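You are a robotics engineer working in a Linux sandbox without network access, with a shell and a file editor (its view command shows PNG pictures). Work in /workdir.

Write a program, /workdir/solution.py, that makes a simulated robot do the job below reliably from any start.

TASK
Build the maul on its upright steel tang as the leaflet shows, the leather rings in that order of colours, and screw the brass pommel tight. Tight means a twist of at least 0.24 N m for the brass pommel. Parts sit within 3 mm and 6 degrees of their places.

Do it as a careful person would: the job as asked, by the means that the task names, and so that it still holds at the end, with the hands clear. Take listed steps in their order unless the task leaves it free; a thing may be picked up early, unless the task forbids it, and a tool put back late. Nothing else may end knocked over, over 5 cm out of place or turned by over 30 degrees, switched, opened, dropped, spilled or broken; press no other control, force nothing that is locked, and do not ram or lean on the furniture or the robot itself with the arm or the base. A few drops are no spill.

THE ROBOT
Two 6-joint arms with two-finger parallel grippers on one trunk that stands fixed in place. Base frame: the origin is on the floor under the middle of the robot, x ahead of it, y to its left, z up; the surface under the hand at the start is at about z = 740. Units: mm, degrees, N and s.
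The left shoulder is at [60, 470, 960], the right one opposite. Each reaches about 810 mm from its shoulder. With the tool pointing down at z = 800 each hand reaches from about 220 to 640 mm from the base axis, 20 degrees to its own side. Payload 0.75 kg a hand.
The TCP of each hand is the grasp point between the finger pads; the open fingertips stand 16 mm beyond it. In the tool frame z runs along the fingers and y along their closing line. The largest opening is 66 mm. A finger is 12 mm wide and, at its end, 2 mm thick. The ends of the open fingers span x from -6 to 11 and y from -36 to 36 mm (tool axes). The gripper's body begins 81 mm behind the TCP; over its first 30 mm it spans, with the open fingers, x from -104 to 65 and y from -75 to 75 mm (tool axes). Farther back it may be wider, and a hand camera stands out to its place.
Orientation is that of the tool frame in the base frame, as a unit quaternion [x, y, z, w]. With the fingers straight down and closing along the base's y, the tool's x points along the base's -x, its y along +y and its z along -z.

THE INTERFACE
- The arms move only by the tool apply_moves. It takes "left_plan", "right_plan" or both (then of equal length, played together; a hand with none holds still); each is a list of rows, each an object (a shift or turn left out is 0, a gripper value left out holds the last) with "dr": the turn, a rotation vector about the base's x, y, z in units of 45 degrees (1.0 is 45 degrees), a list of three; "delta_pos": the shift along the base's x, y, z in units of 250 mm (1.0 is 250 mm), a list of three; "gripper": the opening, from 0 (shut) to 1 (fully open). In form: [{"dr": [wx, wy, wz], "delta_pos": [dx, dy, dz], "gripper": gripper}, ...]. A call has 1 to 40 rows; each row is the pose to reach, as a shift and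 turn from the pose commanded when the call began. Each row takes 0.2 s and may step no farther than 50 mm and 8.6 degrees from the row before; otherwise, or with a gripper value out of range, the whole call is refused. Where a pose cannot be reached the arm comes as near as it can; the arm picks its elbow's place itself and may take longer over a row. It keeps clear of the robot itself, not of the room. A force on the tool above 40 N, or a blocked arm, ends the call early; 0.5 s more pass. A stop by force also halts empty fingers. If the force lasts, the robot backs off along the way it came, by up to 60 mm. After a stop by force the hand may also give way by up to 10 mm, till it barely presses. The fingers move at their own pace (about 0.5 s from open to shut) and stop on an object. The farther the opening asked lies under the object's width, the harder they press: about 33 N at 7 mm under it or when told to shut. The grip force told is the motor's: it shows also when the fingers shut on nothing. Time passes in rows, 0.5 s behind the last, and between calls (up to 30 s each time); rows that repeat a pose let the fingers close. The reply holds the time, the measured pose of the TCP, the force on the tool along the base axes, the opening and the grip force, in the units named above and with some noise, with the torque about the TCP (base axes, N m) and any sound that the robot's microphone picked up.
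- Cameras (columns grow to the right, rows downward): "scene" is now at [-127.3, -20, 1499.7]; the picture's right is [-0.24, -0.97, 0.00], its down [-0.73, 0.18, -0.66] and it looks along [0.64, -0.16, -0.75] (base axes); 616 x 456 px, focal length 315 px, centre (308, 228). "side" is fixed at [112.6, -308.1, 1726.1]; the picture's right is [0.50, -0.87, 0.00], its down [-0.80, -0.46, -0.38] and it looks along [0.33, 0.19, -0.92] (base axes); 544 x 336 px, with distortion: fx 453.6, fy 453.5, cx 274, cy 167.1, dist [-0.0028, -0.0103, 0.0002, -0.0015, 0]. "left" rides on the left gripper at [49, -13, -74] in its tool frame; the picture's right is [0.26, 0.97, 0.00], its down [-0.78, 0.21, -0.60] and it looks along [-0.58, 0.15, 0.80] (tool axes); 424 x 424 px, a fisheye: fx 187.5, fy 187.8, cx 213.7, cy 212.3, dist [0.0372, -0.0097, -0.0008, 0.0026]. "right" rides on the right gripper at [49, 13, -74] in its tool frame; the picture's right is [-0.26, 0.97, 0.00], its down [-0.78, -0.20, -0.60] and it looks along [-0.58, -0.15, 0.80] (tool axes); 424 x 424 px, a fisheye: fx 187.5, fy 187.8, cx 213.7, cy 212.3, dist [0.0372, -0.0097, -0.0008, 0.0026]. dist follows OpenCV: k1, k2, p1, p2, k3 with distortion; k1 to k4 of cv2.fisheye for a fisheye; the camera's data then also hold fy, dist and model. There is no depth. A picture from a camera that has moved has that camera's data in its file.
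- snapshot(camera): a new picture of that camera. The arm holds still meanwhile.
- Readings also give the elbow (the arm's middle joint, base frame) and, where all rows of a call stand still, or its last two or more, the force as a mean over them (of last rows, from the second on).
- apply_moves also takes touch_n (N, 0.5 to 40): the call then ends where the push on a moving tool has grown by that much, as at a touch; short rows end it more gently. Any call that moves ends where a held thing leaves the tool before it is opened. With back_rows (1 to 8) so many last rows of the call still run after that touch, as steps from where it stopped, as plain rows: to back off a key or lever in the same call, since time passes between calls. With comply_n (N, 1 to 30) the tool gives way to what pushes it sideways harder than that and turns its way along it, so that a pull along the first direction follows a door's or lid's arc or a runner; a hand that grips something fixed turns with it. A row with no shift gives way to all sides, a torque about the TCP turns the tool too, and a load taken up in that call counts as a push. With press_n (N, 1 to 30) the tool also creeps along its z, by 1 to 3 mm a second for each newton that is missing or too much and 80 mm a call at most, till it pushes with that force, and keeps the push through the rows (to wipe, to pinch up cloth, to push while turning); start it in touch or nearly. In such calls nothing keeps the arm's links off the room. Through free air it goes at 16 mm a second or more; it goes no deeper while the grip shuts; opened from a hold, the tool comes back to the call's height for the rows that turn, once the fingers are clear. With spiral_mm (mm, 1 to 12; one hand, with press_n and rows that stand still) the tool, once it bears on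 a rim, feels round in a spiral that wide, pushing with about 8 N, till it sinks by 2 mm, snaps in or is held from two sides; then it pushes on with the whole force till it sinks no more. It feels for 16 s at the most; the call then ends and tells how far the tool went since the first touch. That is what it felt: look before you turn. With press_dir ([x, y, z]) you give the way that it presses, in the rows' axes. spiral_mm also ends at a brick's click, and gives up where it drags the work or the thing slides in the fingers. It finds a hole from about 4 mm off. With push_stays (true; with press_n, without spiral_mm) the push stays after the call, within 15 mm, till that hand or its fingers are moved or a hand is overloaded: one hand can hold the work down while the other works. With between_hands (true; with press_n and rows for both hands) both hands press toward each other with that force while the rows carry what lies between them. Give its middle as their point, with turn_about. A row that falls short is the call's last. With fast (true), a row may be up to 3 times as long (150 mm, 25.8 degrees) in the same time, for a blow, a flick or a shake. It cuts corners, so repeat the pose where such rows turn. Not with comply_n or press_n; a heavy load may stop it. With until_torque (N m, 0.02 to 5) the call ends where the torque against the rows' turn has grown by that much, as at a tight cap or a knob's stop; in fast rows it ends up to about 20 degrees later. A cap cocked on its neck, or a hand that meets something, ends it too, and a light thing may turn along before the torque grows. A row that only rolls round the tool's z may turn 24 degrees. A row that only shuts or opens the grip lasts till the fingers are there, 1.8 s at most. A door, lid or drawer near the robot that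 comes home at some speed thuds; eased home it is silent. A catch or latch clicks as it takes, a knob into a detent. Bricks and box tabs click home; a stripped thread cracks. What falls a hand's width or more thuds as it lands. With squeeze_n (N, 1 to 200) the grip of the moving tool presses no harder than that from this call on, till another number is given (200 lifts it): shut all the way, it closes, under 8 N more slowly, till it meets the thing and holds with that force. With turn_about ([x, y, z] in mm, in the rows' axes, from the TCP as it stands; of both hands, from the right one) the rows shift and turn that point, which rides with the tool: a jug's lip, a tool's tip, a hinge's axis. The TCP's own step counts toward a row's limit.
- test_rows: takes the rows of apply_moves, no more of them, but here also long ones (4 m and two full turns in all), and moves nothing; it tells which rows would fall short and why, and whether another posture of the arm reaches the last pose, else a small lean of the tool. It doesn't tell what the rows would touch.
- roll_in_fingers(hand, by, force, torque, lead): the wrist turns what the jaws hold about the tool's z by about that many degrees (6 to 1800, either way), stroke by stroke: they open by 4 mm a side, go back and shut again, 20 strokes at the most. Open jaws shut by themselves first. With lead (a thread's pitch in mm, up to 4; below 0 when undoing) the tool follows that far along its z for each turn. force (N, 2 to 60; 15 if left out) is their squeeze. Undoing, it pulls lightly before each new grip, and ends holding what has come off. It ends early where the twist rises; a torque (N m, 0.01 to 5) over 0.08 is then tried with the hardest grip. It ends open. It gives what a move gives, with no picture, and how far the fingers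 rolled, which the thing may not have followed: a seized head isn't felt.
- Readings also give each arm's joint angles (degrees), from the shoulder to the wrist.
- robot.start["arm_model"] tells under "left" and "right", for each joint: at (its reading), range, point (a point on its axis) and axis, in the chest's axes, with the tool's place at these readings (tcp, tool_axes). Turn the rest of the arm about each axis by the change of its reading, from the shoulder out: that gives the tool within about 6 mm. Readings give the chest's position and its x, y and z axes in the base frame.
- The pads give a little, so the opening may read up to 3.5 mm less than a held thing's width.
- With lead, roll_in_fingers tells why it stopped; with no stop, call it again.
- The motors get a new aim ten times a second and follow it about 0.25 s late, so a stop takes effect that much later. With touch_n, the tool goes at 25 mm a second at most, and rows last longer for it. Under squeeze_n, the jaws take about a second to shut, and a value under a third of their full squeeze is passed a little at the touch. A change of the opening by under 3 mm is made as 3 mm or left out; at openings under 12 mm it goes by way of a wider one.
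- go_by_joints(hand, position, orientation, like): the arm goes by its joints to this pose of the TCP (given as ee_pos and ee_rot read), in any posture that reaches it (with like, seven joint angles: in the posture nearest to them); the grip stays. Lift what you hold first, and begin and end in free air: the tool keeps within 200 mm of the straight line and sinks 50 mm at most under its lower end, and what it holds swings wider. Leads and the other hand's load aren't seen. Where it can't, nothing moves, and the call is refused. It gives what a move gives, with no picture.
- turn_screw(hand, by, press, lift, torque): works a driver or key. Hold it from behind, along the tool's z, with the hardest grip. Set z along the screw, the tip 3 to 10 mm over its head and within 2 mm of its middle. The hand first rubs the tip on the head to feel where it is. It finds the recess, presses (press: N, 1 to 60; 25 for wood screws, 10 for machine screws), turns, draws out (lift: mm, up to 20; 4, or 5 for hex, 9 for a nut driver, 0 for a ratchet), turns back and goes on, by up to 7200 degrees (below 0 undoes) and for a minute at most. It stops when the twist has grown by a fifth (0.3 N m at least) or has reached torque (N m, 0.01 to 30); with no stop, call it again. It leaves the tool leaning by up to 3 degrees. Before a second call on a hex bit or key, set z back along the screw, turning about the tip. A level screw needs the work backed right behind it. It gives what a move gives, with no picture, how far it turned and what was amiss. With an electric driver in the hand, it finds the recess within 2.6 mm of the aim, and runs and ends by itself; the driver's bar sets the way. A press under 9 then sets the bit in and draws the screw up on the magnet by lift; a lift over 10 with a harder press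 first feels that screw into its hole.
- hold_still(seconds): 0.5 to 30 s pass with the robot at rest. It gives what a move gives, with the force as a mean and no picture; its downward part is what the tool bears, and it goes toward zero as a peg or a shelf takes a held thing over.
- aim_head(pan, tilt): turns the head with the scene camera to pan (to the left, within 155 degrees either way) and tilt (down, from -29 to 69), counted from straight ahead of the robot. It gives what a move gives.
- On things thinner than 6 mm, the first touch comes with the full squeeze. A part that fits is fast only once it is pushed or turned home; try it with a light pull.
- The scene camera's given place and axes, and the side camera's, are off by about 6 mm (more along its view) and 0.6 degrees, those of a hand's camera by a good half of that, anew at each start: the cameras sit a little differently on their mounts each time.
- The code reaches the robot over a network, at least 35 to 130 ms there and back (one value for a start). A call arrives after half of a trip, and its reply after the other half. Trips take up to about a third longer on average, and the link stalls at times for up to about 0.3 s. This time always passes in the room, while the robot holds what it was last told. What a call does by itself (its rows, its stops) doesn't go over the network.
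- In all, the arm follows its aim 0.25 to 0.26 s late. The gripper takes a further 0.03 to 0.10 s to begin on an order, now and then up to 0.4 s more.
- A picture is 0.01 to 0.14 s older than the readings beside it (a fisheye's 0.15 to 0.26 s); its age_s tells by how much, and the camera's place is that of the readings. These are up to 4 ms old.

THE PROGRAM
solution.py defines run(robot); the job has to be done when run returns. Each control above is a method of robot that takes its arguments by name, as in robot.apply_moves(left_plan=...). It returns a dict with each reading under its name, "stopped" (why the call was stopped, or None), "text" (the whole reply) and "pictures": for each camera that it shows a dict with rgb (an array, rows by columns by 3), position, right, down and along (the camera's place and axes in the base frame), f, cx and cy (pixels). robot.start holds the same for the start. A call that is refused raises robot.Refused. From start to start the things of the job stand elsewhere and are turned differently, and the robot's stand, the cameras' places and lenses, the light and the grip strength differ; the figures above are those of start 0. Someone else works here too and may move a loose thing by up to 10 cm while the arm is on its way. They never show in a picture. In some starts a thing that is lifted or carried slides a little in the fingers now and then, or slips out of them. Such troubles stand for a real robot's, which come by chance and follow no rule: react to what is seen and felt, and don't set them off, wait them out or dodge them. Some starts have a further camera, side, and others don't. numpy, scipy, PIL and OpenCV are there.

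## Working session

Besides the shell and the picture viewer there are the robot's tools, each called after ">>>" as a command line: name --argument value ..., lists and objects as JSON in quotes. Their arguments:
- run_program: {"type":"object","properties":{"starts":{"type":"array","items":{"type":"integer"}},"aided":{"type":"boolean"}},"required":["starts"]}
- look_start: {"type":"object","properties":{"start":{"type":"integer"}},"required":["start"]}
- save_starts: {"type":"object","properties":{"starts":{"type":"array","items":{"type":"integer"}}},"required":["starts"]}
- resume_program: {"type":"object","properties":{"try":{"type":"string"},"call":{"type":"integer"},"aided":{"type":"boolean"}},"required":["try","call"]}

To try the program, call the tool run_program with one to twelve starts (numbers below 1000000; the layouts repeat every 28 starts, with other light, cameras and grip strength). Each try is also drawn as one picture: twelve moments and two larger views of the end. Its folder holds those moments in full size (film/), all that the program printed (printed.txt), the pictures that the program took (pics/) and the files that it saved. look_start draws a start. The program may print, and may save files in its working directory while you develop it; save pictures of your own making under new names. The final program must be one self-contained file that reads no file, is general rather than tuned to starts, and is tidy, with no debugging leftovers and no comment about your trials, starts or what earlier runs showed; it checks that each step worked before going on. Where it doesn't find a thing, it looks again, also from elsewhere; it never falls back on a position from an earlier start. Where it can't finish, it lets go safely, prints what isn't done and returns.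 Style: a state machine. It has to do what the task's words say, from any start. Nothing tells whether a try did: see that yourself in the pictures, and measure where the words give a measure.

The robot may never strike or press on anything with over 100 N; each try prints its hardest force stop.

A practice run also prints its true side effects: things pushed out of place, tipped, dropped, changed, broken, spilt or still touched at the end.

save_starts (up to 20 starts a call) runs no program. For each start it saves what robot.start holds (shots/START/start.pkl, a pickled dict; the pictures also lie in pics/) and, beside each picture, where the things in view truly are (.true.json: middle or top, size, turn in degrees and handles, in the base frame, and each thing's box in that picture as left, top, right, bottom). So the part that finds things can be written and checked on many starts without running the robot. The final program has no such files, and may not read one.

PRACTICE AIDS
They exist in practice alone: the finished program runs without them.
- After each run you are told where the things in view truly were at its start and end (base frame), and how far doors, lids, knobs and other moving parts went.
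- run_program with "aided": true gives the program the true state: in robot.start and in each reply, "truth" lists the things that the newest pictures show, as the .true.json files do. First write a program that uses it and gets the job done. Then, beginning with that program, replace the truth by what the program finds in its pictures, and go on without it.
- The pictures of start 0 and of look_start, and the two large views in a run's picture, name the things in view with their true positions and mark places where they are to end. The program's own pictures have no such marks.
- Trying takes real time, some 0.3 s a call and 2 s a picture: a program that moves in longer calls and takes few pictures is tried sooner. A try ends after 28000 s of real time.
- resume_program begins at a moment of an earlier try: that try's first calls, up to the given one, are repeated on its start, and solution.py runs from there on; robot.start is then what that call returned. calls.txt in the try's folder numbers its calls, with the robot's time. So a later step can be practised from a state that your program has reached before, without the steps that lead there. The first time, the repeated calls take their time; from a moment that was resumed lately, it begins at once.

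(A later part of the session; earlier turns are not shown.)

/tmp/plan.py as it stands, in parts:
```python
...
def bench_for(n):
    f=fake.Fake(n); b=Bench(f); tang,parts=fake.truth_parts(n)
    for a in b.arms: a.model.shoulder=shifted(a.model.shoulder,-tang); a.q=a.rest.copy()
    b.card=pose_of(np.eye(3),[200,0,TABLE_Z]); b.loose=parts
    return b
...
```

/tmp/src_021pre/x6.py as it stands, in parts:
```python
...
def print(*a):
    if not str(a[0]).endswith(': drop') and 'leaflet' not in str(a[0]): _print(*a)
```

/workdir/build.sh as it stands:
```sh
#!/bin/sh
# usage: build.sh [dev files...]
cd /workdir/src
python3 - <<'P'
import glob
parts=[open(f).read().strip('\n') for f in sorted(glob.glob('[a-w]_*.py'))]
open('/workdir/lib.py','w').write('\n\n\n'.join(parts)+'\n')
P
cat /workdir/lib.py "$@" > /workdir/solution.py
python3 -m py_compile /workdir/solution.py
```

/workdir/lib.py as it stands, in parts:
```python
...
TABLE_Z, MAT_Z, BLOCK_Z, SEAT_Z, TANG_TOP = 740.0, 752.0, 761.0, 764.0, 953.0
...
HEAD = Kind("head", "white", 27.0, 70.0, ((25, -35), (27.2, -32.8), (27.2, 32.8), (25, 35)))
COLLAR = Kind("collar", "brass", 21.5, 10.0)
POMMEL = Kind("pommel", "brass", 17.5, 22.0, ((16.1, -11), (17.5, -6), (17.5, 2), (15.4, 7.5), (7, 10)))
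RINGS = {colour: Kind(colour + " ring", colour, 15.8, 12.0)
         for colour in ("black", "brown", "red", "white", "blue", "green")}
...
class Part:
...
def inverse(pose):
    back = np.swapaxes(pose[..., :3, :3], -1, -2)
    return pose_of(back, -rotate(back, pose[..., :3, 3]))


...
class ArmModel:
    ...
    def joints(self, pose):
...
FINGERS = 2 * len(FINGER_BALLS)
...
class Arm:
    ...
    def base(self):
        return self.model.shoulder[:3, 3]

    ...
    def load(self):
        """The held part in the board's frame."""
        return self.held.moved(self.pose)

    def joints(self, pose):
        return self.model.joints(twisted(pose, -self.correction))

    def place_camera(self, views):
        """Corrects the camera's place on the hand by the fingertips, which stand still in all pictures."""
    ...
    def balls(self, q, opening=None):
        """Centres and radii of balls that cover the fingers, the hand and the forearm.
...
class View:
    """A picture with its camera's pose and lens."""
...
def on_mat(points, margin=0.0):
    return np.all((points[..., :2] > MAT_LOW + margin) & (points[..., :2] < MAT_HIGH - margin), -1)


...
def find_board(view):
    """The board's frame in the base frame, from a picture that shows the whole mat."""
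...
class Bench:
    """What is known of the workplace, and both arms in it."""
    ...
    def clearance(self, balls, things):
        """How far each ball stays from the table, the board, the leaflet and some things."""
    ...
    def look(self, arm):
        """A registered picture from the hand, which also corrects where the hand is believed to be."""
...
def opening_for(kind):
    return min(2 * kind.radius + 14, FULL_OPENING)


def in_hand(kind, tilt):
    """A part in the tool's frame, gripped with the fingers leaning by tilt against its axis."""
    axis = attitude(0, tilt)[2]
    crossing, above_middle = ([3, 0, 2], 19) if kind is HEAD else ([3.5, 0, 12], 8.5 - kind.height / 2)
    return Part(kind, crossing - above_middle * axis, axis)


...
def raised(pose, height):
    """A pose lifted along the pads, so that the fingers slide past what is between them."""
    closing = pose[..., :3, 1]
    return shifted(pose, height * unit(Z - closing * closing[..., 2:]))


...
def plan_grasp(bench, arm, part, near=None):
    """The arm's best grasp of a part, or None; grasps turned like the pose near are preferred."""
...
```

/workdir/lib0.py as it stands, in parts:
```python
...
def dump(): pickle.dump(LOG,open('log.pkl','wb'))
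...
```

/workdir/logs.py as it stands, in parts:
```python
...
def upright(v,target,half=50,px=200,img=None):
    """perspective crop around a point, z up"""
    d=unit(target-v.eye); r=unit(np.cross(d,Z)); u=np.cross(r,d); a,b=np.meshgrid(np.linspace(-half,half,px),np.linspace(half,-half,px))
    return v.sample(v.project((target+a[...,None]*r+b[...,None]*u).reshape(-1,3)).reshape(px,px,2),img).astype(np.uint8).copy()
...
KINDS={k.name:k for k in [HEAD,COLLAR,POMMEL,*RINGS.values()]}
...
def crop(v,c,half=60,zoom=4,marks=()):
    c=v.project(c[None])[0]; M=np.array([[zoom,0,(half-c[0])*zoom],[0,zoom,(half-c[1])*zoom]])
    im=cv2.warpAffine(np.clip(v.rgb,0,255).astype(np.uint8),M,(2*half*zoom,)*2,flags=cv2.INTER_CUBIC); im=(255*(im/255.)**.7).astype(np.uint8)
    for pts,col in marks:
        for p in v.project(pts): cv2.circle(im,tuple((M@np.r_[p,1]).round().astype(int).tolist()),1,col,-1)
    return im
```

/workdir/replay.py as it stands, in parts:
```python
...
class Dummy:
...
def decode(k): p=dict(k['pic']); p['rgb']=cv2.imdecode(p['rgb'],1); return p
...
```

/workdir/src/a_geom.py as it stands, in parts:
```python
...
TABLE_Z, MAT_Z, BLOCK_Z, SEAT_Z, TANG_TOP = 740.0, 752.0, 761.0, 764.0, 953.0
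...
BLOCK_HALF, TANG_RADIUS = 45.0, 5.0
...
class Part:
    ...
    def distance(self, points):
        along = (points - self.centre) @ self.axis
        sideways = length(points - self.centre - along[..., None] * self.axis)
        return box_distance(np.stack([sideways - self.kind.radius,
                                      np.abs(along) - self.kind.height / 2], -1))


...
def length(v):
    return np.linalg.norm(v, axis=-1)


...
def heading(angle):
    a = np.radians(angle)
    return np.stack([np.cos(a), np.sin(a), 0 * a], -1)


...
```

```bash
cd /workdir; sed -n '300,400p' runs/021_start101/calls.txt | cut -c1-100 | awk '{printf "%s %s %s | ", $1,$2,$4} END {print ""}'
```

```text
300 531.6 snapshot | 301 536.4 apply_moves | 302 536.5 snapshot | 303 542.6 apply_moves | 304 542.7 snapshot | 305 548.6 apply_moves | 306 548.7 snapshot | 307 553.1 apply_moves | 308 553.2 snapshot | 309 558.6 apply_moves | 310 563.8 apply_moves | 311 563.9 snapshot | 312 570.5 apply_moves | 313 577.3 apply_moves | 314 577.4 snapshot | 315 583.4 apply_moves | 316 583.6 snapshot | 317 592.2 apply_moves | 318 596.2 apply_moves | 319 596.3 snapshot | 320 602.3 apply_moves | 321 609.1 apply_moves | 322 609.2 snapshot | 323 615.2 apply_moves | 324 615.3 snapshot | 325 623.9 apply_moves | 326 628.5 apply_moves | 327 628.6 snapshot | 328 633.4 apply_moves | 329 633.6 snapshot | 330 637.7 apply_moves | 331 637.8 snapshot | 332 643.0 apply_moves | 333 643.0 snapshot | 334 649.2 apply_moves | 335 649.3 snapshot | 336 654.9 apply_moves | 337 655.0 snapshot | 338 659.1 apply_moves | 339 659.2 snapshot | 340 663.0 apply_moves | 341 663.1 snapshot | 342 669.0 apply_moves | 343 675.8 apply_moves | 344 675.9 snapshot | 345 678.4 apply_moves | 346 678.5 snapshot | 347 684.4 apply_moves | 348 684.5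 snapshot | 349 686.9 apply_moves | 350 687.0 snapshot | 351 689.9 apply_moves | 352 690.0 snapshot | 353 696.0 apply_moves | 354 696.0 snapshot | 355 700.8 apply_moves | 356 700.8 snapshot | 357 706.1 apply_moves | 358 706.2 snapshot | 359 712.3 apply_moves | 360 712.4 snapshot | 361 721.1 apply_moves | 362 726.7 apply_moves | 363 726.8 snapshot | 364 732.0 apply_moves | 365 732.1 snapshot | 366 735.8 apply_moves | 367 735.9 snapshot | 368 740.0 apply_moves | 369 740.1 snapshot | 370 747.2 apply_moves | 371 747.3 snapshot | 372 755.5 apply_moves | 373 761.5 apply_moves | 374 761.6 snapshot | 375 765.1 apply_moves | 376 765.2 snapshot | 377 771.4 apply_moves | 378 771.4 snapshot | 379 776.2 apply_moves | 380 776.3 snapshot | 381 781.4 apply_moves | 382 781.7 snapshot | 383 787.7 apply_moves | 384 787.8 snapshot | 385 793.3 apply_moves | 386 793.4 snapshot | 387 798.5 apply_moves | 388 798.6 snapshot | 389 804.5 apply_moves | 390 804.6 snapshot | 391 809.1 apply_moves | 392 809.2 snapshot | 393 814.5 apply_moves | 394 814.6 snapshot | 395 820.8 apply_moves | 396 820.9 snapshot | 397 826.5 apply_moves | 398 826.6 snapshot | 399 832.5 apply_moves | 400 832.6 snapshot | 
```

```bash
cd /workdir; cp solution.py /tmp/solution_021.py; cp -r src /tmp/src_021; sh build.sh dev.py
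```

```text
(no output)
```

>>> run_program --starts '[101]' --aided true

```text
start 101: the program ran to its end; ended at 1036 s after 563 calls; force stops 0; side effects: none; picture: runs/022_start101/film.png
truly, at the start (base frame, mm): maul head middle [677.0, 187.0, 787.0], turned 10.0 degrees; brass collar middle [637.0, -388.0, 757.0], turned -150.0 degrees; leather grip ring middle [541.0, 192.0, 758.0], turned -90.0 degrees; leather grip ring middle [592.0, 35.0, 758.0], turned -62.0 degrees; leather grip ring middle [410.0, 162.0, 758.0], turned 115.0 degrees; leather grip ring middle [568.0, -384.0, 758.0], turned 148.0 degrees; leather grip ring middle [427.0, -3.0, 758.0], turned 63.0 degrees; leather grip ring middle [377.0, 107.0, 758.0], turned 112.0 degrees; leather grip ring middle [397.0, -178.0, 758.0], turned 79.0 degrees; leather grip ring middle [482.0, -426.0, 758.0], turned -106.0 degrees; brass pommel middle [659.0, -117.0, 763.0], turned -116.0 degrees; maul tang middle [566.0, -78.0, 853.0], turned -90.0 degrees; maul board middle [531.0, -78.0, 750.0], turned -90.0 degrees; spare grip ring middle [541.0, -208.0, 758.0], turned -90.0 degrees; spare grip ring middle [541.0, 52.0, 758.0], turned -90.0 degrees
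truly, at the end (base frame, mm): maul head middle [566.0, -78.0, 799.0], turned -50.0 degrees; brass collar middle [566.0, -78.0, 839.0], turned 127.0 degrees; leather grip ring middle [566.0, -78.0, 934.0], turned 111.0 degrees; leather grip ring middle [566.0, -78.0, 922.0], turned 173.0 degrees; leather grip ring middle [566.0, -78.0, 874.0], turned 64.0 degrees; leather grip ring middle [566.0, -78.0, 910.0], turned 96.0 degrees; leather grip ring middle [566.0, -78.0, 898.0], turned 8.0 degrees; leather grip ring middle [566.0, -78.0, 886.0], turned 99.0 degrees; leather grip ring middle [566.0, -78.0, 862.0], turned -34.0 degrees; leather grip ring middle [566.0, -78.0, 850.0], turned 175.0 degrees; brass pommel middle [566.0, -78.0, 951.0], turned 167.0 degrees
The leaflet's rings: black, brown, brown, white, red, white, brown, black
Done: the maul is built and its pommel is tight.
calls 563 time 1036 cpu 33
```

```bash
cd /workdir; grep -n "brown\|^search\|^examine\|^lay_down\|!!" runs/022_start101/trace.txt | cut -c1-170 | head -80; cat logs.py
```

```text
10:   + brown ring [ 25.9 113.  758. ] 0 s0.99 err [-0.1  0.  -0. ] tilt 0
12:   + brown ring [-168.9  -99.6  758. ] 0 s0.98 err [ 0.1  0.4 -0. ] tilt 0
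15:   + brown ring [-155.8  240.3  758. ] 0 s0.96 err [ 0.2  0.3 -0. ] tilt 0
42:lay_down [call 75, 140 s]
78:approach [call 135, 230 s] right brown ring [-168.5 -100.5  758. ] 0 s0.70 err [ 0.5 -0.5  0. ] tilt 0 direct merit 62.74 yaw 144 tilt 34
80:pick [call 138, 238 s] right brown ring [-168.7  -99.7  758. ] 0 s0.95 err [ 0.3  0.3 -0. ] tilt 0 direct merit 62.35 yaw 144 tilt 35
83:   held brown ring [  0.8   0.3 972.8] 1 s0.90 err [-0.2  0.3 -0.2] tilt 1 change [ 1.2 -0.1 -0.2]
84:   held brown ring [ -0.3   0.7 967.5] 0 s0.93 err [-0.3  0.7 -0.5] tilt 1 change [ 1.1 -0.2 -0.2]
92:   stacked brown ring [  0.1  -0.2 861.8] 0 s0.70 err [ 0.1  0.8 -0.2] tilt 0
94:approach [call 158, 268 s] right brown ring [-155.8  240.3  758. ] 0 s0.96 err [ 0.2  0.3 -0. ] tilt 0 direct merit 50.02 yaw 60 tilt 44
95:pick [call 161, 274 s] right brown ring [-155.8  239.9  758. ] 0 s1.00 err [ 0.2 -0.1 -0. ] tilt 0 direct merit 49.79 yaw 59 tilt 44
98:   held brown ring [  0.6  -1.1 970.2] 1 s0.95 err [-1.4 -0.1  0.2] tilt 0 change [ 1.4 -0.3  2. ]
99:   held brown ring [ -0.1  -0.8 971.8] 0 s0.94 err [-1.1  0.2 -0.2] tilt 1 change [ 1.5 -0.3  2. ]
107:   stacked brown ring [ -0.    0.  873.9] 0 s0.65 err [-0.   0.  -0.1] tilt 0
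154:approach [call 263, 414 s] left brown ring [ 25.9 112.9 758. ] 0 s0.92 err [-0.1 -0.1  0. ] tilt 0 relay merit 19.62 yaw -42 tilt 39
155:pick [call 267, 428 s] left brown ring [ 26.2 113.3 758. ] 0 s0.99 err [ 0.2  0.3 -0. ] tilt 0 relay merit 19.08 yaw -41 tilt 39
157:lay_down [call 276, 439 s]
158:   held brown ring [ 26.9 113.8 804. ] 1 s0.98 err [-0.1  0.8 -1. ] tilt 0 change [ 0.7 -0.2  1.6]
159:   held brown ring [-161.4  -59.5  802.5] 1 s0.98 err [ 0.6  0.5 -0.5] tilt 1 change [ 0.8 -0.6  1.5]
162:approach [call 284, 450 s] right brown ring [-160.8  -60.7  758. ] 0 s0.99 err [ 0.2  0.3 -0. ] tilt 0 direct merit 62.83 yaw 137 tilt 35
163:pick [call 288, 468 s] right brown ring [-160.8  -60.7  758. ] 0 s0.98 err [ 0.2  0.3 -0. ] tilt 0 direct merit 62.25 yaw 137 tilt 34
166:   held brown ring [  1.1  -0.9 974.6] 1 s0.93 err [0.1 0.1 0.6] tilt 0 change [ 0.9 -0.3  0.7]
167:   held brown ring [  0.8   0.2 966.8] 0 s0.97 err [0.8 0.2 0.8] tilt 0 change [ 0.8 -0.3  0.7]
175:   stacked brown ring [  0.2   0.1 922. ] 0 s0.86 err [-0.8  0.1  0. ] tilt 0
180:lay_down [call 320, 518 s]
import pickle,cv2,numpy as np
from lib import *
from PIL import Image
np.set_printoptions(precision=1,suppress=True,linewidth=220)
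def load(run):
    """start, events; each look note gets .view and .call"""
    st,L=pickle.load(open(f'/workdir/runs/{run}/log.pkl','rb')); n=0; ev=[]; last=None; truth=st.get('truth')
    for a,t,k in L:
        if a!='note':
            n+=1
            if k['pictures']: last=k
            ev.append((a,n,dict(args=t,**k)))
        else:
            k=dict(k)
            if t in('look','scene'): k['pic']=list(last['pictures'].values())[0]; k['truth']=last.get('truth')
            ev.append((t,n,k))
    return st,ev
def view(k):
    p=dict(k['pic']); p['rgb']=cv2.imdecode(p['rgb'],1); v=View(p)
    if 'mount' in k:
        v.pose=k['mount']
        for hull in finger_points(FINGER_HULL,k['opening']): v.hide(hull,3)
    v.pose=k['pose']; return v
def upright(v,target,half=50,px=200,img=None):
    """perspective crop around a point, z up"""
    d=unit(target-v.eye); r=unit(np.cross(d,Z)); u=np.cross(r,d); a,b=np.meshgrid(np.linspace(-half,half,px),np.linspace(half,-half,px))
    return v.sample(v.project((target+a[...,None]*r+b[...,None]*u).reshape(-1,3)).reshape(px,px,2),img).astype(np.uint8).copy()
def sheet(ims,cols,out='/workdir/v/a.png'):
    h=max(i.shape[0] for i in ims); w=max(i.shape[1] for i in ims); W=np.zeros((-(-len(ims)//cols)*h,cols*w,3),np.uint8)
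    for i,im in enumerate(ims): W[i//cols*h:i//cols*h+im.shape[0],i%cols*w:i%cols*w+im.shape[1]]=im
    Image.fromarray(W).save(out)
KINDS={k.name:k for k in [HEAD,COLLAR,POMMEL,*RINGS.values()]}
def tang_of(st): return np.array([t['centre'] for t in st['truth'] if t['name']=='maul tang'][0])*[1,1,0]
def true_of(k,tang,part):
    L=[t for t in k['truth'] if part.kind.name.split()[-1] in t['name']]
    t=min(L,key=lambda t:length(np.array(t['centre'])-tang-part.centre)); return np.array(t['centre'])-tang,t['tilt']
def helds(run,tag='held'):
    st,ev=load(run); tang=tang_of(st); out=[]
    for t,n,k in ev:
        if t=='look': look=k
        if t=='state': state=k['name']
        if t==tag:
            p=Part(KINDS[k['part'][0]],*k['part'][1:]); out.append(dict(run=run,n=n,look=look,part=p,closing=k.get('closing'),true=true_of(look,tang,p),state=state,tang=tang))
    return out
def crop(v,c,half=60,zoom=4,marks=()):
    c=v.project(c[None])[0]; M=np.array([[zoom,0,(half-c[0])*zoom],[0,zoom,(half-c[1])*zoom]])
    im=cv2.warpAffine(np.clip(v.rgb,0,255).astype(np.uint8),M,(2*half*zoom,)*2,flags=cv2.INTER_CUBIC); im=(255*(im/255.)**.7).astype(np.uint8)
    for pts,col in marks:
        for p in v.project(pts): cv2.circle(im,tuple((M@np.r_[p,1]).round().astype(int).tolist()),1,col,-1)
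    return im
```

```bash
cd /workdir; export OMP_NUM_THREADS=1 OPENBLAS_NUM_THREADS=1; cat /tmp/plan.py | head -60; cat > /tmp/p101.py <<'E'
import sys; sys.path[:0]=['/workdir','/tmp']
import lib
from logs import *
from replay import Dummy, decode
st,ev=load('022_start101'); R=Dummy(st); b=lib.Bench(R); arms={a.side:a for a in b.arms}; views={s:[] for s in arms}; state=None
for t,n,k in ev:
    if t=='state':
        state=k['name']
        if state=='choose': break
    if t=='scene':
        v=View(decode(k)); B=find_board(v); b.card=k['card']
        for a in b.arms: a.model.shoulder=inverse(B)@a.model.shoulder
    if t=='look':
        a=arms[k['side']]; a.q=k['q']; a.opening=k['opening']; R.pic=decode(k); v=b.look(a); views[a.side].append(v)
        if len(views[a.side])>=3 and not a.mount_known: a.place_camera(views[a.side])
for a in b.arms: a.correction=np.zeros(6); print(a.side,a.base,a.model.errors)
ORDER=[HEAD,COLLAR]+[RINGS[c] for c in 'black brown brown white red white'.split()]
z=SEAT_Z
for kind in ORDER: b.stack.append(Part(kind,(z+kind.height/2)*Z,Z)); z+=kind.height
others=[Part(RINGS['green'],np.array([-25,130,758.]),Z),Part(RINGS['blue'],np.array([-25,-130,758.]),Z),Part(RINGS['black'],np.array([-25,270,758.]),Z),Part(POMMEL,np.array([93,-39,763.]),Z)]
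pickle.dump((b.card,[(a.model.shoulder,a.model.errors) for a in b.arms]),open('/tmp/b101.pkl','wb'))
print('card',b.card[:3,3])
for y in range(150,-151,-20):
    row=[]
    for x in range(20,121,10):
        p=Part(RINGS['brown'],np.array([x,y,758.]),Z); b.loose=others+[p]
        g=[plan_grasp(b,a,p) for a in b.arms]
        row.append('%3s/%-3s'%tuple('-' if not x else int(x.merit) for x in g))
    print('%4d'%y,' '.join(row))
p=Part(RINGS['brown'],np.array([76,89,758.]),Z); b.loose=others+[p]; print([plan_grasp(b,a,p) for a in b.arms])
E
time python3 /tmp/p101.py
```

```text
import sys,time,pickle; sys.path.insert(0,'/workdir')
from lib import *
import fake
np.set_printoptions(precision=1,suppress=True,linewidth=200)
def bench_for(n):
    f=fake.Fake(n); b=Bench(f); tang,parts=fake.truth_parts(n)
    for a in b.arms: a.model.shoulder=shifted(a.model.shoulder,-tang); a.q=a.rest.copy()
    b.card=pose_of(np.eye(3),[200,0,TABLE_Z]); b.loose=parts
    return b
if __name__=='__main__':
  for n in map(int,sys.argv[1:]):
    b=bench_for(n); t=time.process_time()
    steps=[HEAD,COLLAR]+[RINGS[c] for c in 'black brown brown white red white brown black'.split()]+[POMMEL]
    out=[]
    for k in steps:
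        gs=[g for g in (plan_grasp(b,a,p) for p in b.loose if p.kind is k for a in b.arms) if g]
        if not gs: out.append(k.name[:5]+':NONE'); p=[p for p in b.loose if p.kind is k][0]
        else:
            g=max(gs,key=lambda g:g.merit); p=g.part
            s='%s:%s%d/%d'%(k.name[:3],g.arm.side[0],g.merit,angle_between(g.pose[:3,2],-Z))
            if not g.direct:
                s+='*'
                a=g.arm; a.held=p.moved(inverse(g.pose)); a.q=a.joints(raised(g.pose,HOVER)); b.loose.remove(p)
                try: P=plan_laying(b,a); s+=str(a.held.moved(P).centre[:2].astype(int))
                except Trouble as e: s+='NOLAY'
                b.loose.append(p); a.held=None; a.q=a.rest.copy()
            out.append(s)
        b.loose.remove(p); b.stack.append(Part(k,(b.seat+k.height/2)*Z,Z))
    try:
        S=plan_strokes(b,np.array([0,0,958.])); a,h,f,l=S.arm,S.held,S.first,S.last; st='%s tilt %d span %d (%d..%d)'%(a.side,angle_between(h.axis,-Z),f-l,f-a.bearing,l-a.bearing)
    except Trouble as e: st=str(e)
    print(n,' '.join(out),'|',st,'cpu %.0f'%(time.process_time()-t),flush=True)
left [-508.2  541.6  959.9] [ 1.5  0.  -0.2 -2.5 -0.7 -1.1  0.   0.   0.2 -0.   0.1  0.  -0.2 -0.1  0.2  0.4 10.5 -0.2  0.  -0.2 -0.   0.2  0.  -0.1]
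right [-524.6 -398.3  959.9] [ 0.6  0.9 -1.3  0.8  2.5 -2.6  0.  -0.3  0.1  0.   0.1  0.  -0.1 -0.   0.1 21.2  5.6 -2.1 -0.1  0.1 -0.   0.3  0.3 -0.2]
card [185.   50.7 740. ]
 150  24/-    23/-    21/-    20/-    18/-    16/-    15/-    12/-     7/-     -/-     -/-  
 130  22/-    21/-    19/-    17/-    16/-    14/-    11/-     7/-     -/-     -/-     -/-  
 110  20/-    18/-    16/-    14/-    11/-    10/-     4/-     -/-     -/-     -/-     -/-  
  90  17/-    14/-    12/-     6/-     -/-     -/-     -/-     -/-     -/-     -/-     -/-  
  70  11/-     6/-     -/-     -/-     -/-     -/-     -/-     -/-     -/-     -/-     -/-  
  50   -/-     -/-     -/-     -/-     -/-     -/-     -/-     -/-     -/-     -/-     -/-  
  30   -/-     -/-     -/-     -/-     -/-     -/-     -/-     -/-     -/-     -/-     -/-  
  10   -/-     -/-     -/-     -/-     -/-     -/-     -/-     -/-     -/-     -/-     -/-  
 -10   -/-     -/-     -/-     -/-     -/-     -/-     -/-     -/-     -/-     -/-     -/-  
 -30   -/-     -/-     -/-     -/-     -/-     -/-     -/-     -/-     -/37    -/-     -/-  
 -50   -/44    -/44    -/41    -/-     -/-     -/49    -/54    -/46    -/-     -/-     -/-  
 -70   -/64    -/64    -/64    -/64    -/63    -/62    -/60    -/56    -/47    -/33    -/-  
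 -90   -/63    -/63    -/64    -/64    -/64    -/64    -/63    -/63    -/61    -/59    -/57 
-110   -/63    -/63    -/63    -/64    -/64    -/64    -/63    -/63    -/63    -/61    -/59 
-130   -/63    -/63    -/63    -/63    -/64    -/64    -/64    -/64    -/63    -/63    -/61 
-150   -/63    -/63    -/63    -/63    -/63    -/64    -/64    -/64    -/63    -/63    -/62 
[None, None]
real	0m8.446s
user	0m8.259s
sys	0m0.100s
```

```bash
cd /workdir; ls runs/021_start101/film; python3 - <<'E'
from PIL import Image
import glob
fs=sorted(glob.glob('/workdir/runs/021_start101/film/*.png'))
print([ (f.split('/')[-1], Image.open(f).size) for f in fs])
ims=[Image.open(f) for f in fs if Image.open(f).size==(616,456)][:8]
W=Image.new('RGB',(4*400,2*300))
for i,im in enumerate(ims): W.paste(im.crop((220,170,380,290)).resize((400,300),Image.BICUBIC),(i%4*400,i//4*300))
W.save('/workdir/v/a.png')
E
```

```text
00_0s.png
01_40s.png
02_92s.png
03_134s.png
04_191s.png
05_301s.png
06_418s.png
07_649s.png
08_761s.png
09_893s.png
10_1105s.png
11_1283s.png
[('00_0s.png', (640, 400)), ('01_40s.png', (640, 400)), ('02_92s.png', (640, 400)), ('03_134s.png', (640, 400)), ('04_191s.png', (640, 400)), ('05_301s.png', (640, 400)), ('06_418s.png', (640, 400)), ('07_649s.png', (640, 400)), ('08_761s.png', (640, 400)), ('09_893s.png', (640, 400)), ('10_1105s.png', (640, 400)), ('11_1283s.png', (640, 400))]
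```

View /workdir/v/a.png

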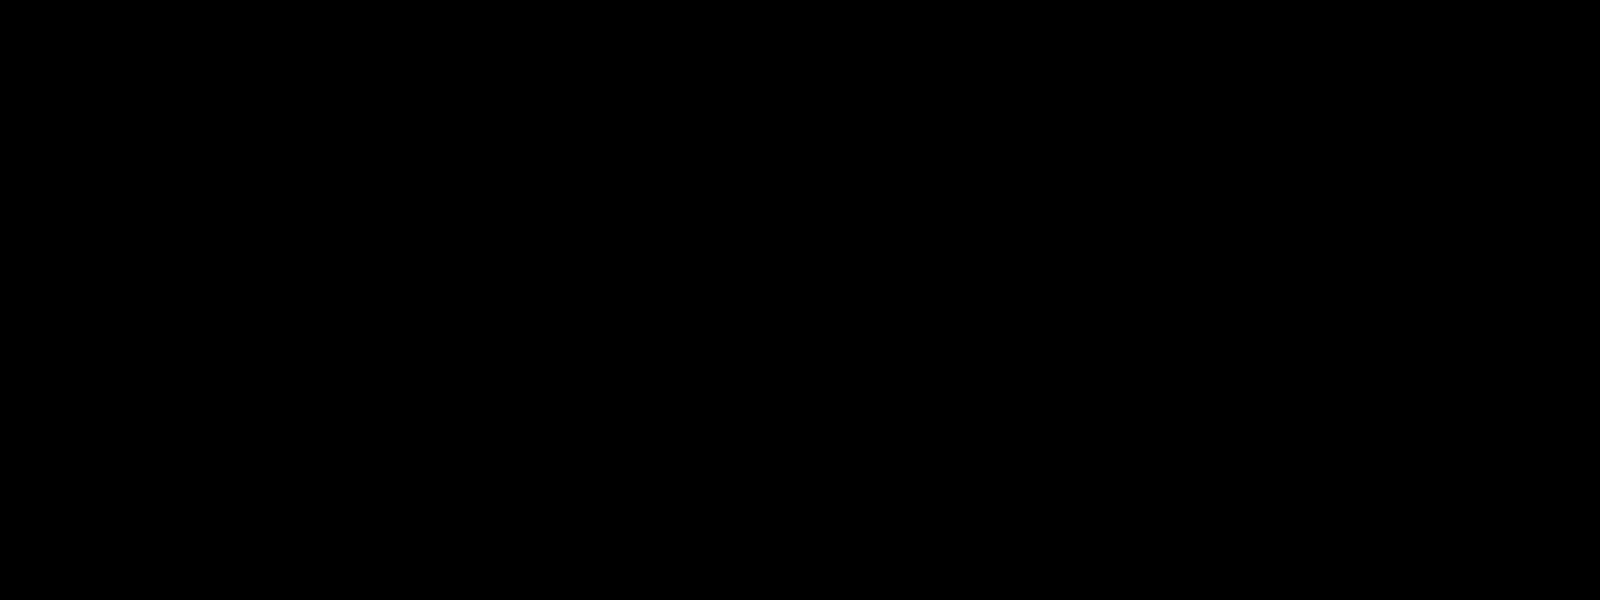

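```bash
cd /workdir; python3 - <<'E'
from PIL import Image
import glob
fs=sorted(glob.glob('/workdir/runs/021_start101/film/*.png'))
ims=[Image.open(f) for f in fs][:8]
W=Image.new('RGB',(4*400,2*300))
for i,im in enumerate(ims): W.paste(im.crop((220,150,380,270)).resize((400,300),Image.BICUBIC),(i%4*400,i//4*300))
W.save('/workdir/v/a.png')
E
```

```text
(no output)
```

View /workdir/v/a.png

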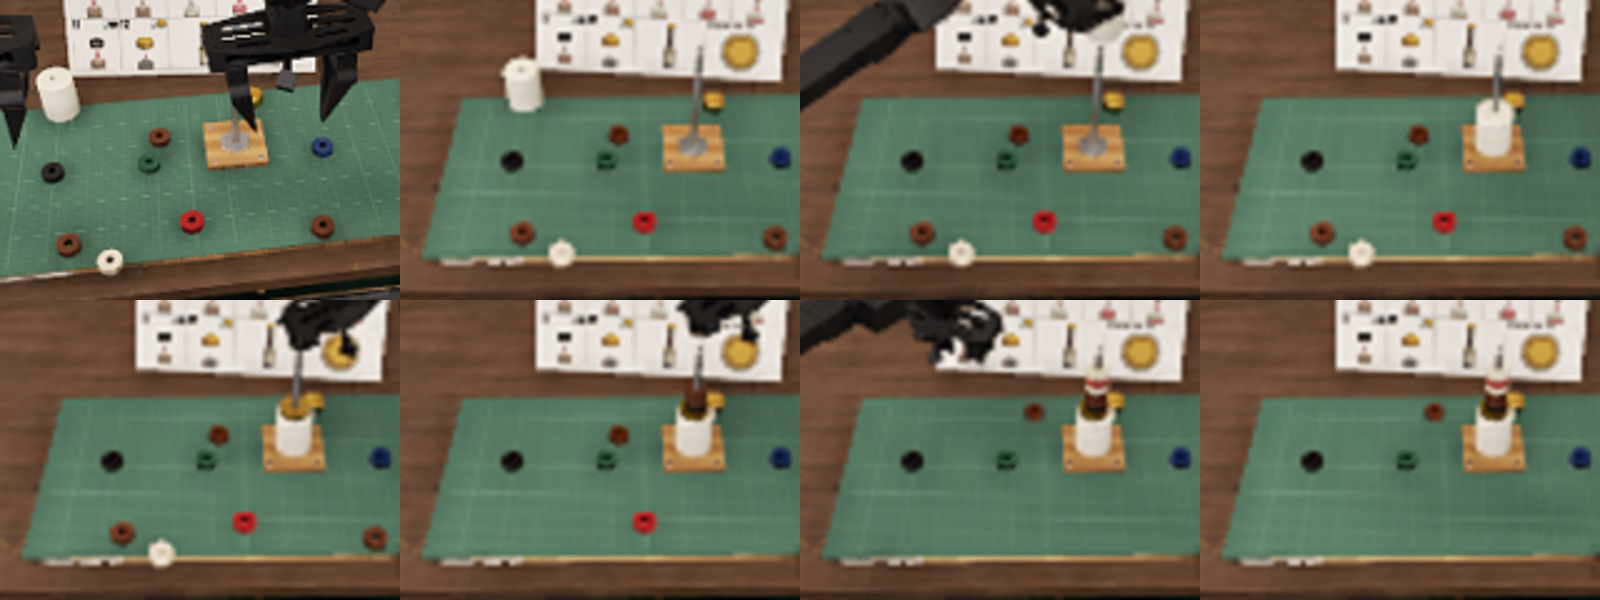

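```bash
cd /workdir; export OMP_NUM_THREADS=1 OPENBLAS_NUM_THREADS=1; cat > /tmp/moves.py <<'E'
import sys,glob,pickle,numpy as np
np.set_printoptions(precision=0,suppress=True,linewidth=200)
tot=0
for d in sorted(glob.glob('/workdir/runs/0*/log.pkl')):
    run=d.split('/')[-2]
    if run[:3] in('019','020') or run[:3]<'008': continue
    try: st,L=pickle.load(open(d,'rb'))
    except Exception as e: continue
    if not st.get('truth'): continue
    tang=np.array([t['centre'] for t in st['truth'] if t['name']=='maul tang'][0])*[1,1,0]
    seen=[]; state=''; n=0; held=False; tot+=1; picks=0; first=True
    for a,t,k in L:
        if a=='note':
            if t=='state':
                state=k['name']
                picks+=state=='pick'
            continue
        n+=1
        for x in k.get('truth') or []:
            c=np.array(x['centre'])-tang
            if 'tang' in x['name'] or 'board' in x['name'] or 'leaflet' in x['name']: continue
            if c[2]>790 or np.hypot(*c[:2])<12: continue
            if not any(nm==x['name'] and np.linalg.norm(c-p)<12 for nm,p in seen):
                if state in('approach','choose','search') or (state=='pick'):
                    near=sorted([(np.linalg.norm(c-p),tuple(p)) for nm,p in seen if nm==x['name']])[:2]
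                    print(run,'call',n,state,'picks',picks,x['name'],c,'tang',tang[:2],'near',[(int(a),np.array(b)[:2]) for a,b in near])
                seen.append((x['name'],c))
print(tot)
E
python3 /tmp/moves.py 2>&1 | cut -c1-220 | tail -50; python3 -c "
import pickle
s=pickle.load(open('/workdir/shots/2/start.pkl','rb')); print(s['arm_model']['left']['range'])"
```

```text
013_start19 call 116 choose picks 1 brass pommel [179. -65. 758.] tang [ 466. -178.] near [(188, array([ 100., -236.]))]
013_start20 call 77 pick picks 2 brass collar [  96. -147.  789.] tang [566. -78.] near [(32, array([ 100., -144.]))]
013_start20 call 264 approach picks 9 beeswax tin [490. 560. 765.] tang [566. -78.] near []
013_start21 call 71 pick picks 2 brass collar [ 127. -310.  789.] tang [566. -78.] near [(36, array([ 130., -308.]))]
013_start21 call 210 pick picks 5 leather grip ring [-94.  21. 758.] tang [566. -78.] near [(66, array([-146.,   62.])), (110, array([-188.,  -37.]))]
014_start35 call 78 pick picks 2 brass collar [  69. -126.  789.] tang [616. -28.] near [(32, array([  69., -118.]))]
014_start35 call 220 pick picks 7 insert cover [ -7. 232. 357.] tang [616. -28.] near []
014_start35 call 310 approach picks 10 leather grip ring [-146. -145.  758.] tang [616. -28.] near [(67, array([-157.,  -79.])), (89, array([-170.,  -59.]))]
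014_start35 call 312 approach picks 10 leather grip ring [-143. -157.  758.] tang [616. -28.] near [(12, array([-146., -145.])), (79, array([-157.,  -79.]))]
014_start44 call 92 pick picks 3 brass collar [  73. -185.  788.] tang [566.  22.] near [(31, array([  76., -185.]))]
014_start53 call 204 approach picks 6 leather grip ring [-102.   94.  758.] tang [516. -28.] near [(67, array([-114.,  160.])), (116, array([-173.,    2.]))]
014_start53 call 206 approach picks 6 leather grip ring [-98.  69. 758.] tang [516. -28.] near [(25, array([-102.,   94.])), (92, array([-114.,  160.]))]
015_start33 call 200 pick picks 7 insert cover [ -7. 232. 357.] tang [616. -28.] near []
015_start36 call 205 pick picks 7 insert cover [ -7. 232. 357.] tang [566.  22.] near []
015_start49 call 77 search picks 1 beeswax tin [490. 560. 765.] tang [566. -78.] near []
018_start50 call 256 approach picks 9 leather grip ring [-11. 256. 759.] tang [ 516. -128.] near [(19, array([-25., 270.])), (91, array([-26., 346.]))]
018_start50 call 257 approach picks 9 leather grip ring [  0. 245. 759.] tang [ 516. -128.] near [(15, array([-11., 256.])), (35, array([-25., 270.]))]
018_start50 call 258 pick picks 10 leather grip ring [ 33. 211. 758.] tang [ 516. -128.] near [(47, array([  0., 245.])), (62, array([-11., 256.]))]
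022_start101 call 165 pick picks 6 insert cover [ -7. 232. 357.] tang [566. -78.] near []
52
[[-175.0, 175.0], [-104.0, 70.0], [0.0, 0.0], [2.0, 178.0], [-175.0, 175.0], [-105.0, 126.0], [-175.0, 175.0]]
```

```bash
cd /workdir; export OMP_NUM_THREADS=1 OPENBLAS_NUM_THREADS=1; nproc; sed -n 1,200p fake.py | head -70; ls shots | tr '\n' ' '
```

```text
1
"""Kinematic stand-in with a crude ray-cast picture, only to catch Python errors and test planning."""
import pickle,json,glob,numpy as np,lib
from lib import *
COL=dict(black=(30,30,30),brown=(85,55,40),red=(140,42,42),white=(215,210,190),brass=(170,135,50),blue=(42,58,95),green=(50,85,60))
def truth_parts(s):
    s%=28
    al={(t['name'],tuple(t['centre'])):t for f in glob.glob(f'/workdir/shots/{s}/pics/*.true.json') for t in json.load(open(f))['things']}
    tang=np.array([c for (n,c) in al if n=='maul tang'][0])*[1,1,0]
    full=max((json.load(open(f))['things'] for f in glob.glob(f'/workdir/shots/{s}/pics/*.true.json')),key=lambda L:sum('leather' in t['name'] for t in L))
    rings=[tuple(t['centre']) for t in full if 'leather' in t['name']]; assert len(rings)==8
    names='black brown brown white red white brown black'.split(); out=[]
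    for (n,c),t in al.items():
        k={'maul head':HEAD,'brass collar':COLLAR,'brass pommel':POMMEL}.get(n)
        if 'leather' in n: k=RINGS[names[rings.index(c)]]
        if 'spare' in n: k=RINGS['green' if c[1]>tang[1] else 'blue']
        if k: p=np.array(c)-tang; out.append(Part(k,p,about(Y,t['tilt']*np.sign(p[0]))@Z))
    return tang,out
class Fake:
    class Refused(Exception): pass
    def __init__(s,n):
        s.start=pickle.load(open(f'/workdir/shots/{n}/start.pkl','rb')); s.tang,s.parts=truth_parts(n); s.t=0
        s.T={k:pose_of(Rotation.from_quat(s.start[k+'_ee_rot']).as_matrix(),s.start[k+'_ee_pos']) for k in ('left','right')}
        s.w={k:66. for k in s.T}; s.mount={k:inverse(s.T[k])@View(s.start['pictures'][k]).pose for k in s.T}; s.head=View(s.start['pictures']['scene']).pose; s.held={}; s.turned=0
        s.start['truth']=[dict(name='maul tang',centre=s.tang+853*Z)]
    def reply(s):
        r=dict(s.start,stopped=None,text='',pictures={},time=s.t)
        for k,T in s.T.items():
            r[k+'_ee_pos']=T[:3,3].tolist(); r[k+'_ee_rot']=Rotation.from_matrix(T[:3,:3]).as_quat().tolist(); r[k+'_width']=s.w[k]; r[k+'_wrist_torque']=[0,0,.08+.35*(s.turned>2100)]
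            sg=1 if k=='right' else -1
            r[k+'_joint angles']=np.insert(backward(shifted(T,[-60,470*sg,-960]))*[sg,1,1,sg,1,sg],2,0).tolist()
        return r
    def apply_moves(s,left_plan=None,right_plan=None,**kw):
        for k,pl in (('left',left_plan),('right',right_plan)):
            if not pl: continue
            assert len(pl)<=40; T0=s.T[k]; s.t+=.2*len(pl)+.5
            for row in pl:
                T=twisted(T0,np.r_[np.array(row.get('dr',[0,0,0]))*45,np.array(row.get('delta_pos',[0,0,0]))*250]); d=twist_to(T,s.T[k])
                assert length(d[:3])<8.6 and length(d[3:])<50,d
                s.T[k]=T
                if k in s.held and s.held[k][0].kind is POMMEL and s.held[k][0].centre[2]<958.4 and length(s.held[k][0].centre[:2])<6:
                    s.turned-=d[2]
                    if s.turned>2100 and 'until_torque' in kw: return dict(s.reply(),stopped='torque')
                if k in s.held: p,c,a=s.held[k]; p.centre=carry(T,c)-s.tang; p.axis=T[:3,:3]@a
                if 'gripper' in row:
                    assert 0<=row['gripper']<=1
                    w=row['gripper']*66
                    if k in s.held and w>s.w[k]:
                        p=s.held.pop(k)[0]; p.axis=Z.copy()
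                        if length(p.centre[:2])>6: p.centre[2]=MAT_Z+p.kind.height/2
                        elif p.kind is POMMEL: p.centre=(958.3-min(s.turned,2100)/360*1.25)*Z
                        else: p.centre=(SEAT_Z+sum(q.kind.height for q in s.parts if q is not p and length(q.centre[:2])<6)+p.kind.height/2)*Z
                    for p in s.parts:
                        if k not in s.held and p.distance(carry(T,[3.5,0,12])-s.tang)<2 and w<2*p.kind.radius:
                            s.held[k]=(p,carry(inverse(T),p.centre+s.tang),T[:3,:3].T@p.axis)
                    s.w[k]=2*s.held[k][0].kind.radius-1.5 if k in s.held else w
        return s.reply()
    def go_by_joints(s,hand,position,orientation,like=None):
        s.T[hand]=pose_of(Rotation.from_quat(orientation).as_matrix(),position); return s.reply()
    def hold_still(s,seconds): return s.reply()
    def aim_head(s,pan,tilt):
        s.head=pose_of(about(Z,pan)@about(Y,tilt)@np.array([[0,0,1],[-1,0,0],[0,-1,0.]]),s.head[:3,3]); return s.reply()
    def snapshot(s,camera):
        p=dict(s.start['pictures'][camera]); T=s.head if camera=='scene' else s.T[camera]@s.mount[camera]
        p.update(position=T[:3,3],right=T[:3,0],down=T[:3,1],along=T[:3,2]); v=View(p); v.pose=shifted(v.pose,-s.tang)
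        px=np.stack(np.indices(v.free.shape)[::-1],-1).astype(float); P=v.on_level(px,MAT_Z); im=np.zeros(P.shape,np.uint8); im[:]=(70,52,40)
        im[on_mat(P)]=(68,100,82)
        def hull(pts,c):
            if ((pts-v.eye)@v.pose[:3,2]).min()>5: cv2.fillConvexPoly(im,cv2.convexHull((v.project(pts)*16).astype(np.int32)),c,cv2.LINE_8,4)
        hull(grid((-45,45),(-45,45),(752,761)),(170,127,78))
        for q in sorted(s.parts+[Part(Kind('t','steel',5,192),857*Z,Z)],key=lambda q:-length(q.centre-v.eye)):
0 1 10 11 12 13 14 15 16 17 18 19 2 20 21 22 23 24 25 26 27 3 4 5 6 7 8 9 
```

```bash
cd /workdir; export OMP_NUM_THREADS=1 OPENBLAS_NUM_THREADS=1; cat > /tmp/mc.py <<'E'
"""random moves of the wanted part; which have no grasp"""
import sys,time,pickle; sys.path[:0]=['/workdir','/tmp']
from plan import *
rng=np.random.default_rng(1); cases=[]; total=0
for n in range(28):
    b=bench_for(n)
    steps=[HEAD,COLLAR]+[RINGS[c] for c in 'black brown brown white red white brown black'.split()]+[POMMEL]
    for k in steps:
        gs=[g for g in (plan_grasp(b,a,p) for p in b.loose if p.kind is k for a in b.arms) if g]
        p=max(gs,key=lambda g:g.merit).part; b.loose.remove(p)
        got=0
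        for _ in range(60):
            c=p.centre+rng.uniform(50,100)*heading(rng.uniform(0,360)); c[2]=MAT_Z+k.height/2
            if not on_mat(c,k.radius*.5) or np.abs(c[:2]).max()<BLOCK_HALF+k.radius+5 or any(o.distance(c)<k.radius+10 for o in b.loose): continue
            got+=1; total+=1
            q=Part(k,c,Z)
            if not any(plan_grasp(b,a,q) for a in sorted(b.arms,key=lambda a:length(a.base-c))):
                cases.append((n,k.name,c,[(o.kind.name,o.centre,o.axis) for o in b.loose],[(o.kind.name,o.centre,o.axis) for o in b.stack]))
                print(n,k.name,c,'tang x %d'%(60-b.arms[0].base[0]),'dist',[int(length((a.base-c)[:2])) for a in b.arms],'nearest %d'%min([o.distance(c)-k.radius for o in b.loose]),flush=True)
            if got==4: break
        b.stack.append(Part(k,(b.seat+k.height/2)*Z,Z))
print(len(cases),'of',total); pickle.dump(cases,open('/tmp/mc.pkl','wb'))
E
time python3 /tmp/mc.py
```

```text
5 pommel [ 68.4 -15.8 763. ] tang x 616 dist [808, 755] nearest 114
9 collar [109.   -1.1 757. ] tang x 566 dist [792, 756] nearest 148
15 collar [ 90.9 -10.9 757. ] tang x 566 dist [817, 708] nearest 108
17 brown ring [ 79.3  96.7 758. ] tang x 566 dist [739, 762] nearest 77
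17 brown ring [110.5 137.5 758. ] tang x 566 dist [740, 812] nearest 104
17 brown ring [ 90.3  85.3 758. ] tang x 566 dist [754, 763] nearest 91
17 pommel [ 91.8  46.5 763. ] tang x 566 dist [780, 741] nearest 110
17 pommel [ 85.9  46.2 763. ] tang x 566 dist [776, 736] nearest 105
27 head [ 99.4  90.4 787. ] tang x 565 dist [758, 773] nearest 90
27 collar [104.2  13.6 757. ] tang x 565 dist [811, 732] nearest 136
27 collar [ 80.8  39.5 757. ] tang x 565 dist [776, 728] nearest 101
11 of 1232
real	2m40.518s
user	2m40.231s
sys	0m0.184s
```

```bash
cd /workdir; export OMP_NUM_THREADS=1 OPENBLAS_NUM_THREADS=1; cat > /tmp/mc2.py <<'E'
import sys,time,pickle; sys.path[:0]=['/workdir','/tmp']
from plan import *
from logs import KINDS
cases=pickle.load(open('/tmp/mc.pkl','rb'))
ORDER=[HEAD,COLLAR]+[RINGS[c] for c in 'black brown brown white red white'.split()]
z=SEAT_Z; S=[]
for kind in ORDER: S.append((kind.name,(z+kind.height/2)*Z,Z)); z+=kind.height
cases.append((17,'brown ring',np.array([76,89,758.]),[('green ring',np.array([-25,130,758.]),Z),('black ring',np.array([-25,270,758.]),Z),('pommel',np.array([93,-39,763.]),Z)],S))
for n,name,c,loose,stack in cases:
    b=bench_for(n); b.loose=[Part(KINDS[a],p,x) for a,p,x in loose]; b.stack=[Part(KINDS[a],p,x) for a,p,x in stack]; k=KINDS[name]
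    out=[]
    for a in b.arms:
      for low in (24,18):
        best=None
        for tilt in np.arange(20,91,1.0):
            held=in_hand(k,tilt); poses=upright(held,c,np.arange(-180,180,2)); P=np.stack([raised(poses,h) for h in (0,20,45)],1)
            q=a.joints(P); ok=(q[...,2].min(-1)>low)&(q[...,4].min(-1)>12)&(np.abs(q[...,3]).max(-1)<165)&(np.abs(q[...,5]).max(-1)<165)&(q[...,4].max(-1)<120)
            if not ok.any(): continue
            g=b.clearance(a.balls(q[ok],opening_for(k)),b.fixed+b.loose).min(-2)
            body=np.where(g[:,:FINGERS].min(-1)>-2,g[:,FINGERS:].min(-1),-99); i=body.argmax()
            if best is None or body[i]>best[0]: best=(body[i],tilt,np.arange(-180,180,2)[ok][i],g[i,FINGERS:].argmin(),q[ok][i,:,4].min())
        out.append('%s%d: '%(a.side[0],low)+('-' if not best else 'gap %.0f tilt %d yaw %d ball %d q4 %d'%best))
    print(n,name,c,' | '.join(out))
E
time python3 /tmp/mc2.py
```

```text
5 pommel [ 68.4 -15.8 763. ] l24: - | l18: - | r24: gap -99 tilt 49 yaw 30 ball 3 q4 29 | r18: gap -99 tilt 48 yaw 28 ball 3 q4 33
9 collar [109.   -1.1 757. ] l24: - | l18: - | r24: gap -28 tilt 53 yaw 20 ball 8 q4 29 | r18: gap -18 tilt 66 yaw 64 ball 6 q4 35
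15 collar [ 90.9 -10.9 757. ] l24: - | l18: - | r24: gap 13 tilt 49 yaw 74 ball 6 q4 53 | r18: gap 14 tilt 48 yaw 74 ball 3 q4 54
17 brown ring [ 79.3  96.7 758. ] l24: gap 23 tilt 43 yaw -48 ball 6 q4 37 | l18: gap 24 tilt 42 yaw -48 ball 6 q4 41 | r24: gap -22 tilt 55 yaw 28 ball 8 q4 24 | r18: gap -20 tilt 54 yaw 26 ball 0 q4 29
17 brown ring [110.5 137.5 758. ] l24: gap 23 tilt 43 yaw -36 ball 6 q4 35 | l18: gap 25 tilt 42 yaw -34 ball 6 q4 38 | r24: - | r18: -
17 brown ring [ 90.3  85.3 758. ] l24: gap 13 tilt 49 yaw -46 ball 6 q4 30 | l18: gap 15 tilt 48 yaw -46 ball 6 q4 33 | r24: gap -26 tilt 60 yaw 20 ball 0 q4 26 | r18: gap -24 tilt 58 yaw 20 ball 0 q4 29
17 pommel [ 91.8  46.5 763. ] l24: gap -16 tilt 65 yaw -48 ball 6 q4 12 | l18: gap -9 tilt 61 yaw -44 ball 6 q4 16 | r24: gap -24 tilt 45 yaw 48 ball 8 q4 34 | r18: gap -23 tilt 43 yaw 48 ball 8 q4 41
17 pommel [ 85.9  46.2 763. ] l24: gap -7 tilt 60 yaw -44 ball 6 q4 15 | l18: gap -3 tilt 58 yaw -42 ball 6 q4 19 | r24: gap -26 tilt 43 yaw 50 ball 2 q4 38 | r18: gap -25 tilt 42 yaw 50 ball 8 q4 41
27 head [ 99.4  90.4 787. ] l24: gap 45 tilt 53 yaw -44 ball 6 q4 28 | l18: gap 46 tilt 52 yaw -46 ball 6 q4 33 | r24: gap 1 tilt 73 yaw 20 ball 8 q4 23 | r18: gap 3 tilt 74 yaw 18 ball 6 q4 26
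27 collar [104.2  13.6 757. ] l24: - | l18: - | r24: gap -18 tilt 40 yaw 30 ball 7 q4 39 | r18: gap -17 tilt 39 yaw 32 ball 3 q4 42
27 collar [ 80.8  39.5 757. ] l24: gap -10 tilt 62 yaw -50 ball 6 q4 16 | l18: gap -7 tilt 60 yaw -50 ball 6 q4 19 | r24: gap -24 tilt 39 yaw 48 ball 2 q4 42 | r18: gap -22 tilt 38 yaw 48 ball 7 q4 46
17 brown ring [ 76.  89. 758.] l24: gap 20 tilt 45 yaw -52 ball 6 q4 36 | l18: gap 21 tilt 44 yaw -52 ball 6 q4 39 | r24: gap -23 tilt 51 yaw 28 ball 8 q4 28 | r18: gap -21 tilt 49 yaw 28 ball 8 q4 33
real	0m7.900s
user	0m7.783s
sys	0m0.092s
```

```bash
cd /workdir; export OMP_NUM_THREADS=1 OPENBLAS_NUM_THREADS=1; sed -i 's/for low in (24,18):/for low in (68,69.5):/; s/ok=(q\[...,2\].min(-1)>low)/ok=(q[...,2].min(-1)>24)\&(q[...,1].max(-1)<low)/' /tmp/mc2.py; python3 /tmp/mc2.py
```

```text
5 pommel [ 68.4 -15.8 763. ] l68: - | l69: - | r68: - | r69: -
9 collar [109.   -1.1 757. ] l68: - | l69: - | r68: - | r69: -
15 collar [ 90.9 -10.9 757. ] l68: - | l69: - | r68: gap -20 tilt 37 yaw 20 ball 3 q4 38 | r69: gap -18 tilt 36 yaw 18 ball 7 q4 41
17 brown ring [ 79.3  96.7 758. ] l68: gap 4 tilt 54 yaw -44 ball 6 q4 12 | l69: gap 9 tilt 50 yaw -44 ball 6 q4 19 | r68: - | r69: -
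17 brown ring [110.5 137.5 758. ] l68: - | l69: gap 11 tilt 50 yaw -34 ball 6 q4 18 | r68: - | r69: -
17 brown ring [ 90.3  85.3 758. ] l68: - | l69: - | r68: - | r69: -
17 pommel [ 91.8  46.5 763. ] l68: - | l69: - | r68: - | r69: gap -32 tilt 53 yaw 46 ball 2 q4 17
17 pommel [ 85.9  46.2 763. ] l68: - | l69: - | r68: gap -38 tilt 52 yaw 44 ball 2 q4 15 | r69: gap -34 tilt 48 yaw 44 ball 8 q4 23
27 head [ 99.4  90.4 787. ] l68: - | l69: - | r68: - | r69: -
27 collar [104.2  13.6 757. ] l68: - | l69: - | r68: gap -25 tilt 48 yaw 28 ball 3 q4 20 | r69: gap -21 tilt 45 yaw 28 ball 2 q4 26
27 collar [ 80.8  39.5 757. ] l68: - | l69: - | r68: gap -30 tilt 45 yaw 42 ball 2 q4 25 | r69: gap -29 tilt 44 yaw 44 ball 2 q4 28
17 brown ring [ 76.  89. 758.] l68: - | l69: gap 5 tilt 53 yaw -48 ball 6 q4 17 | r68: - | r69: -
```

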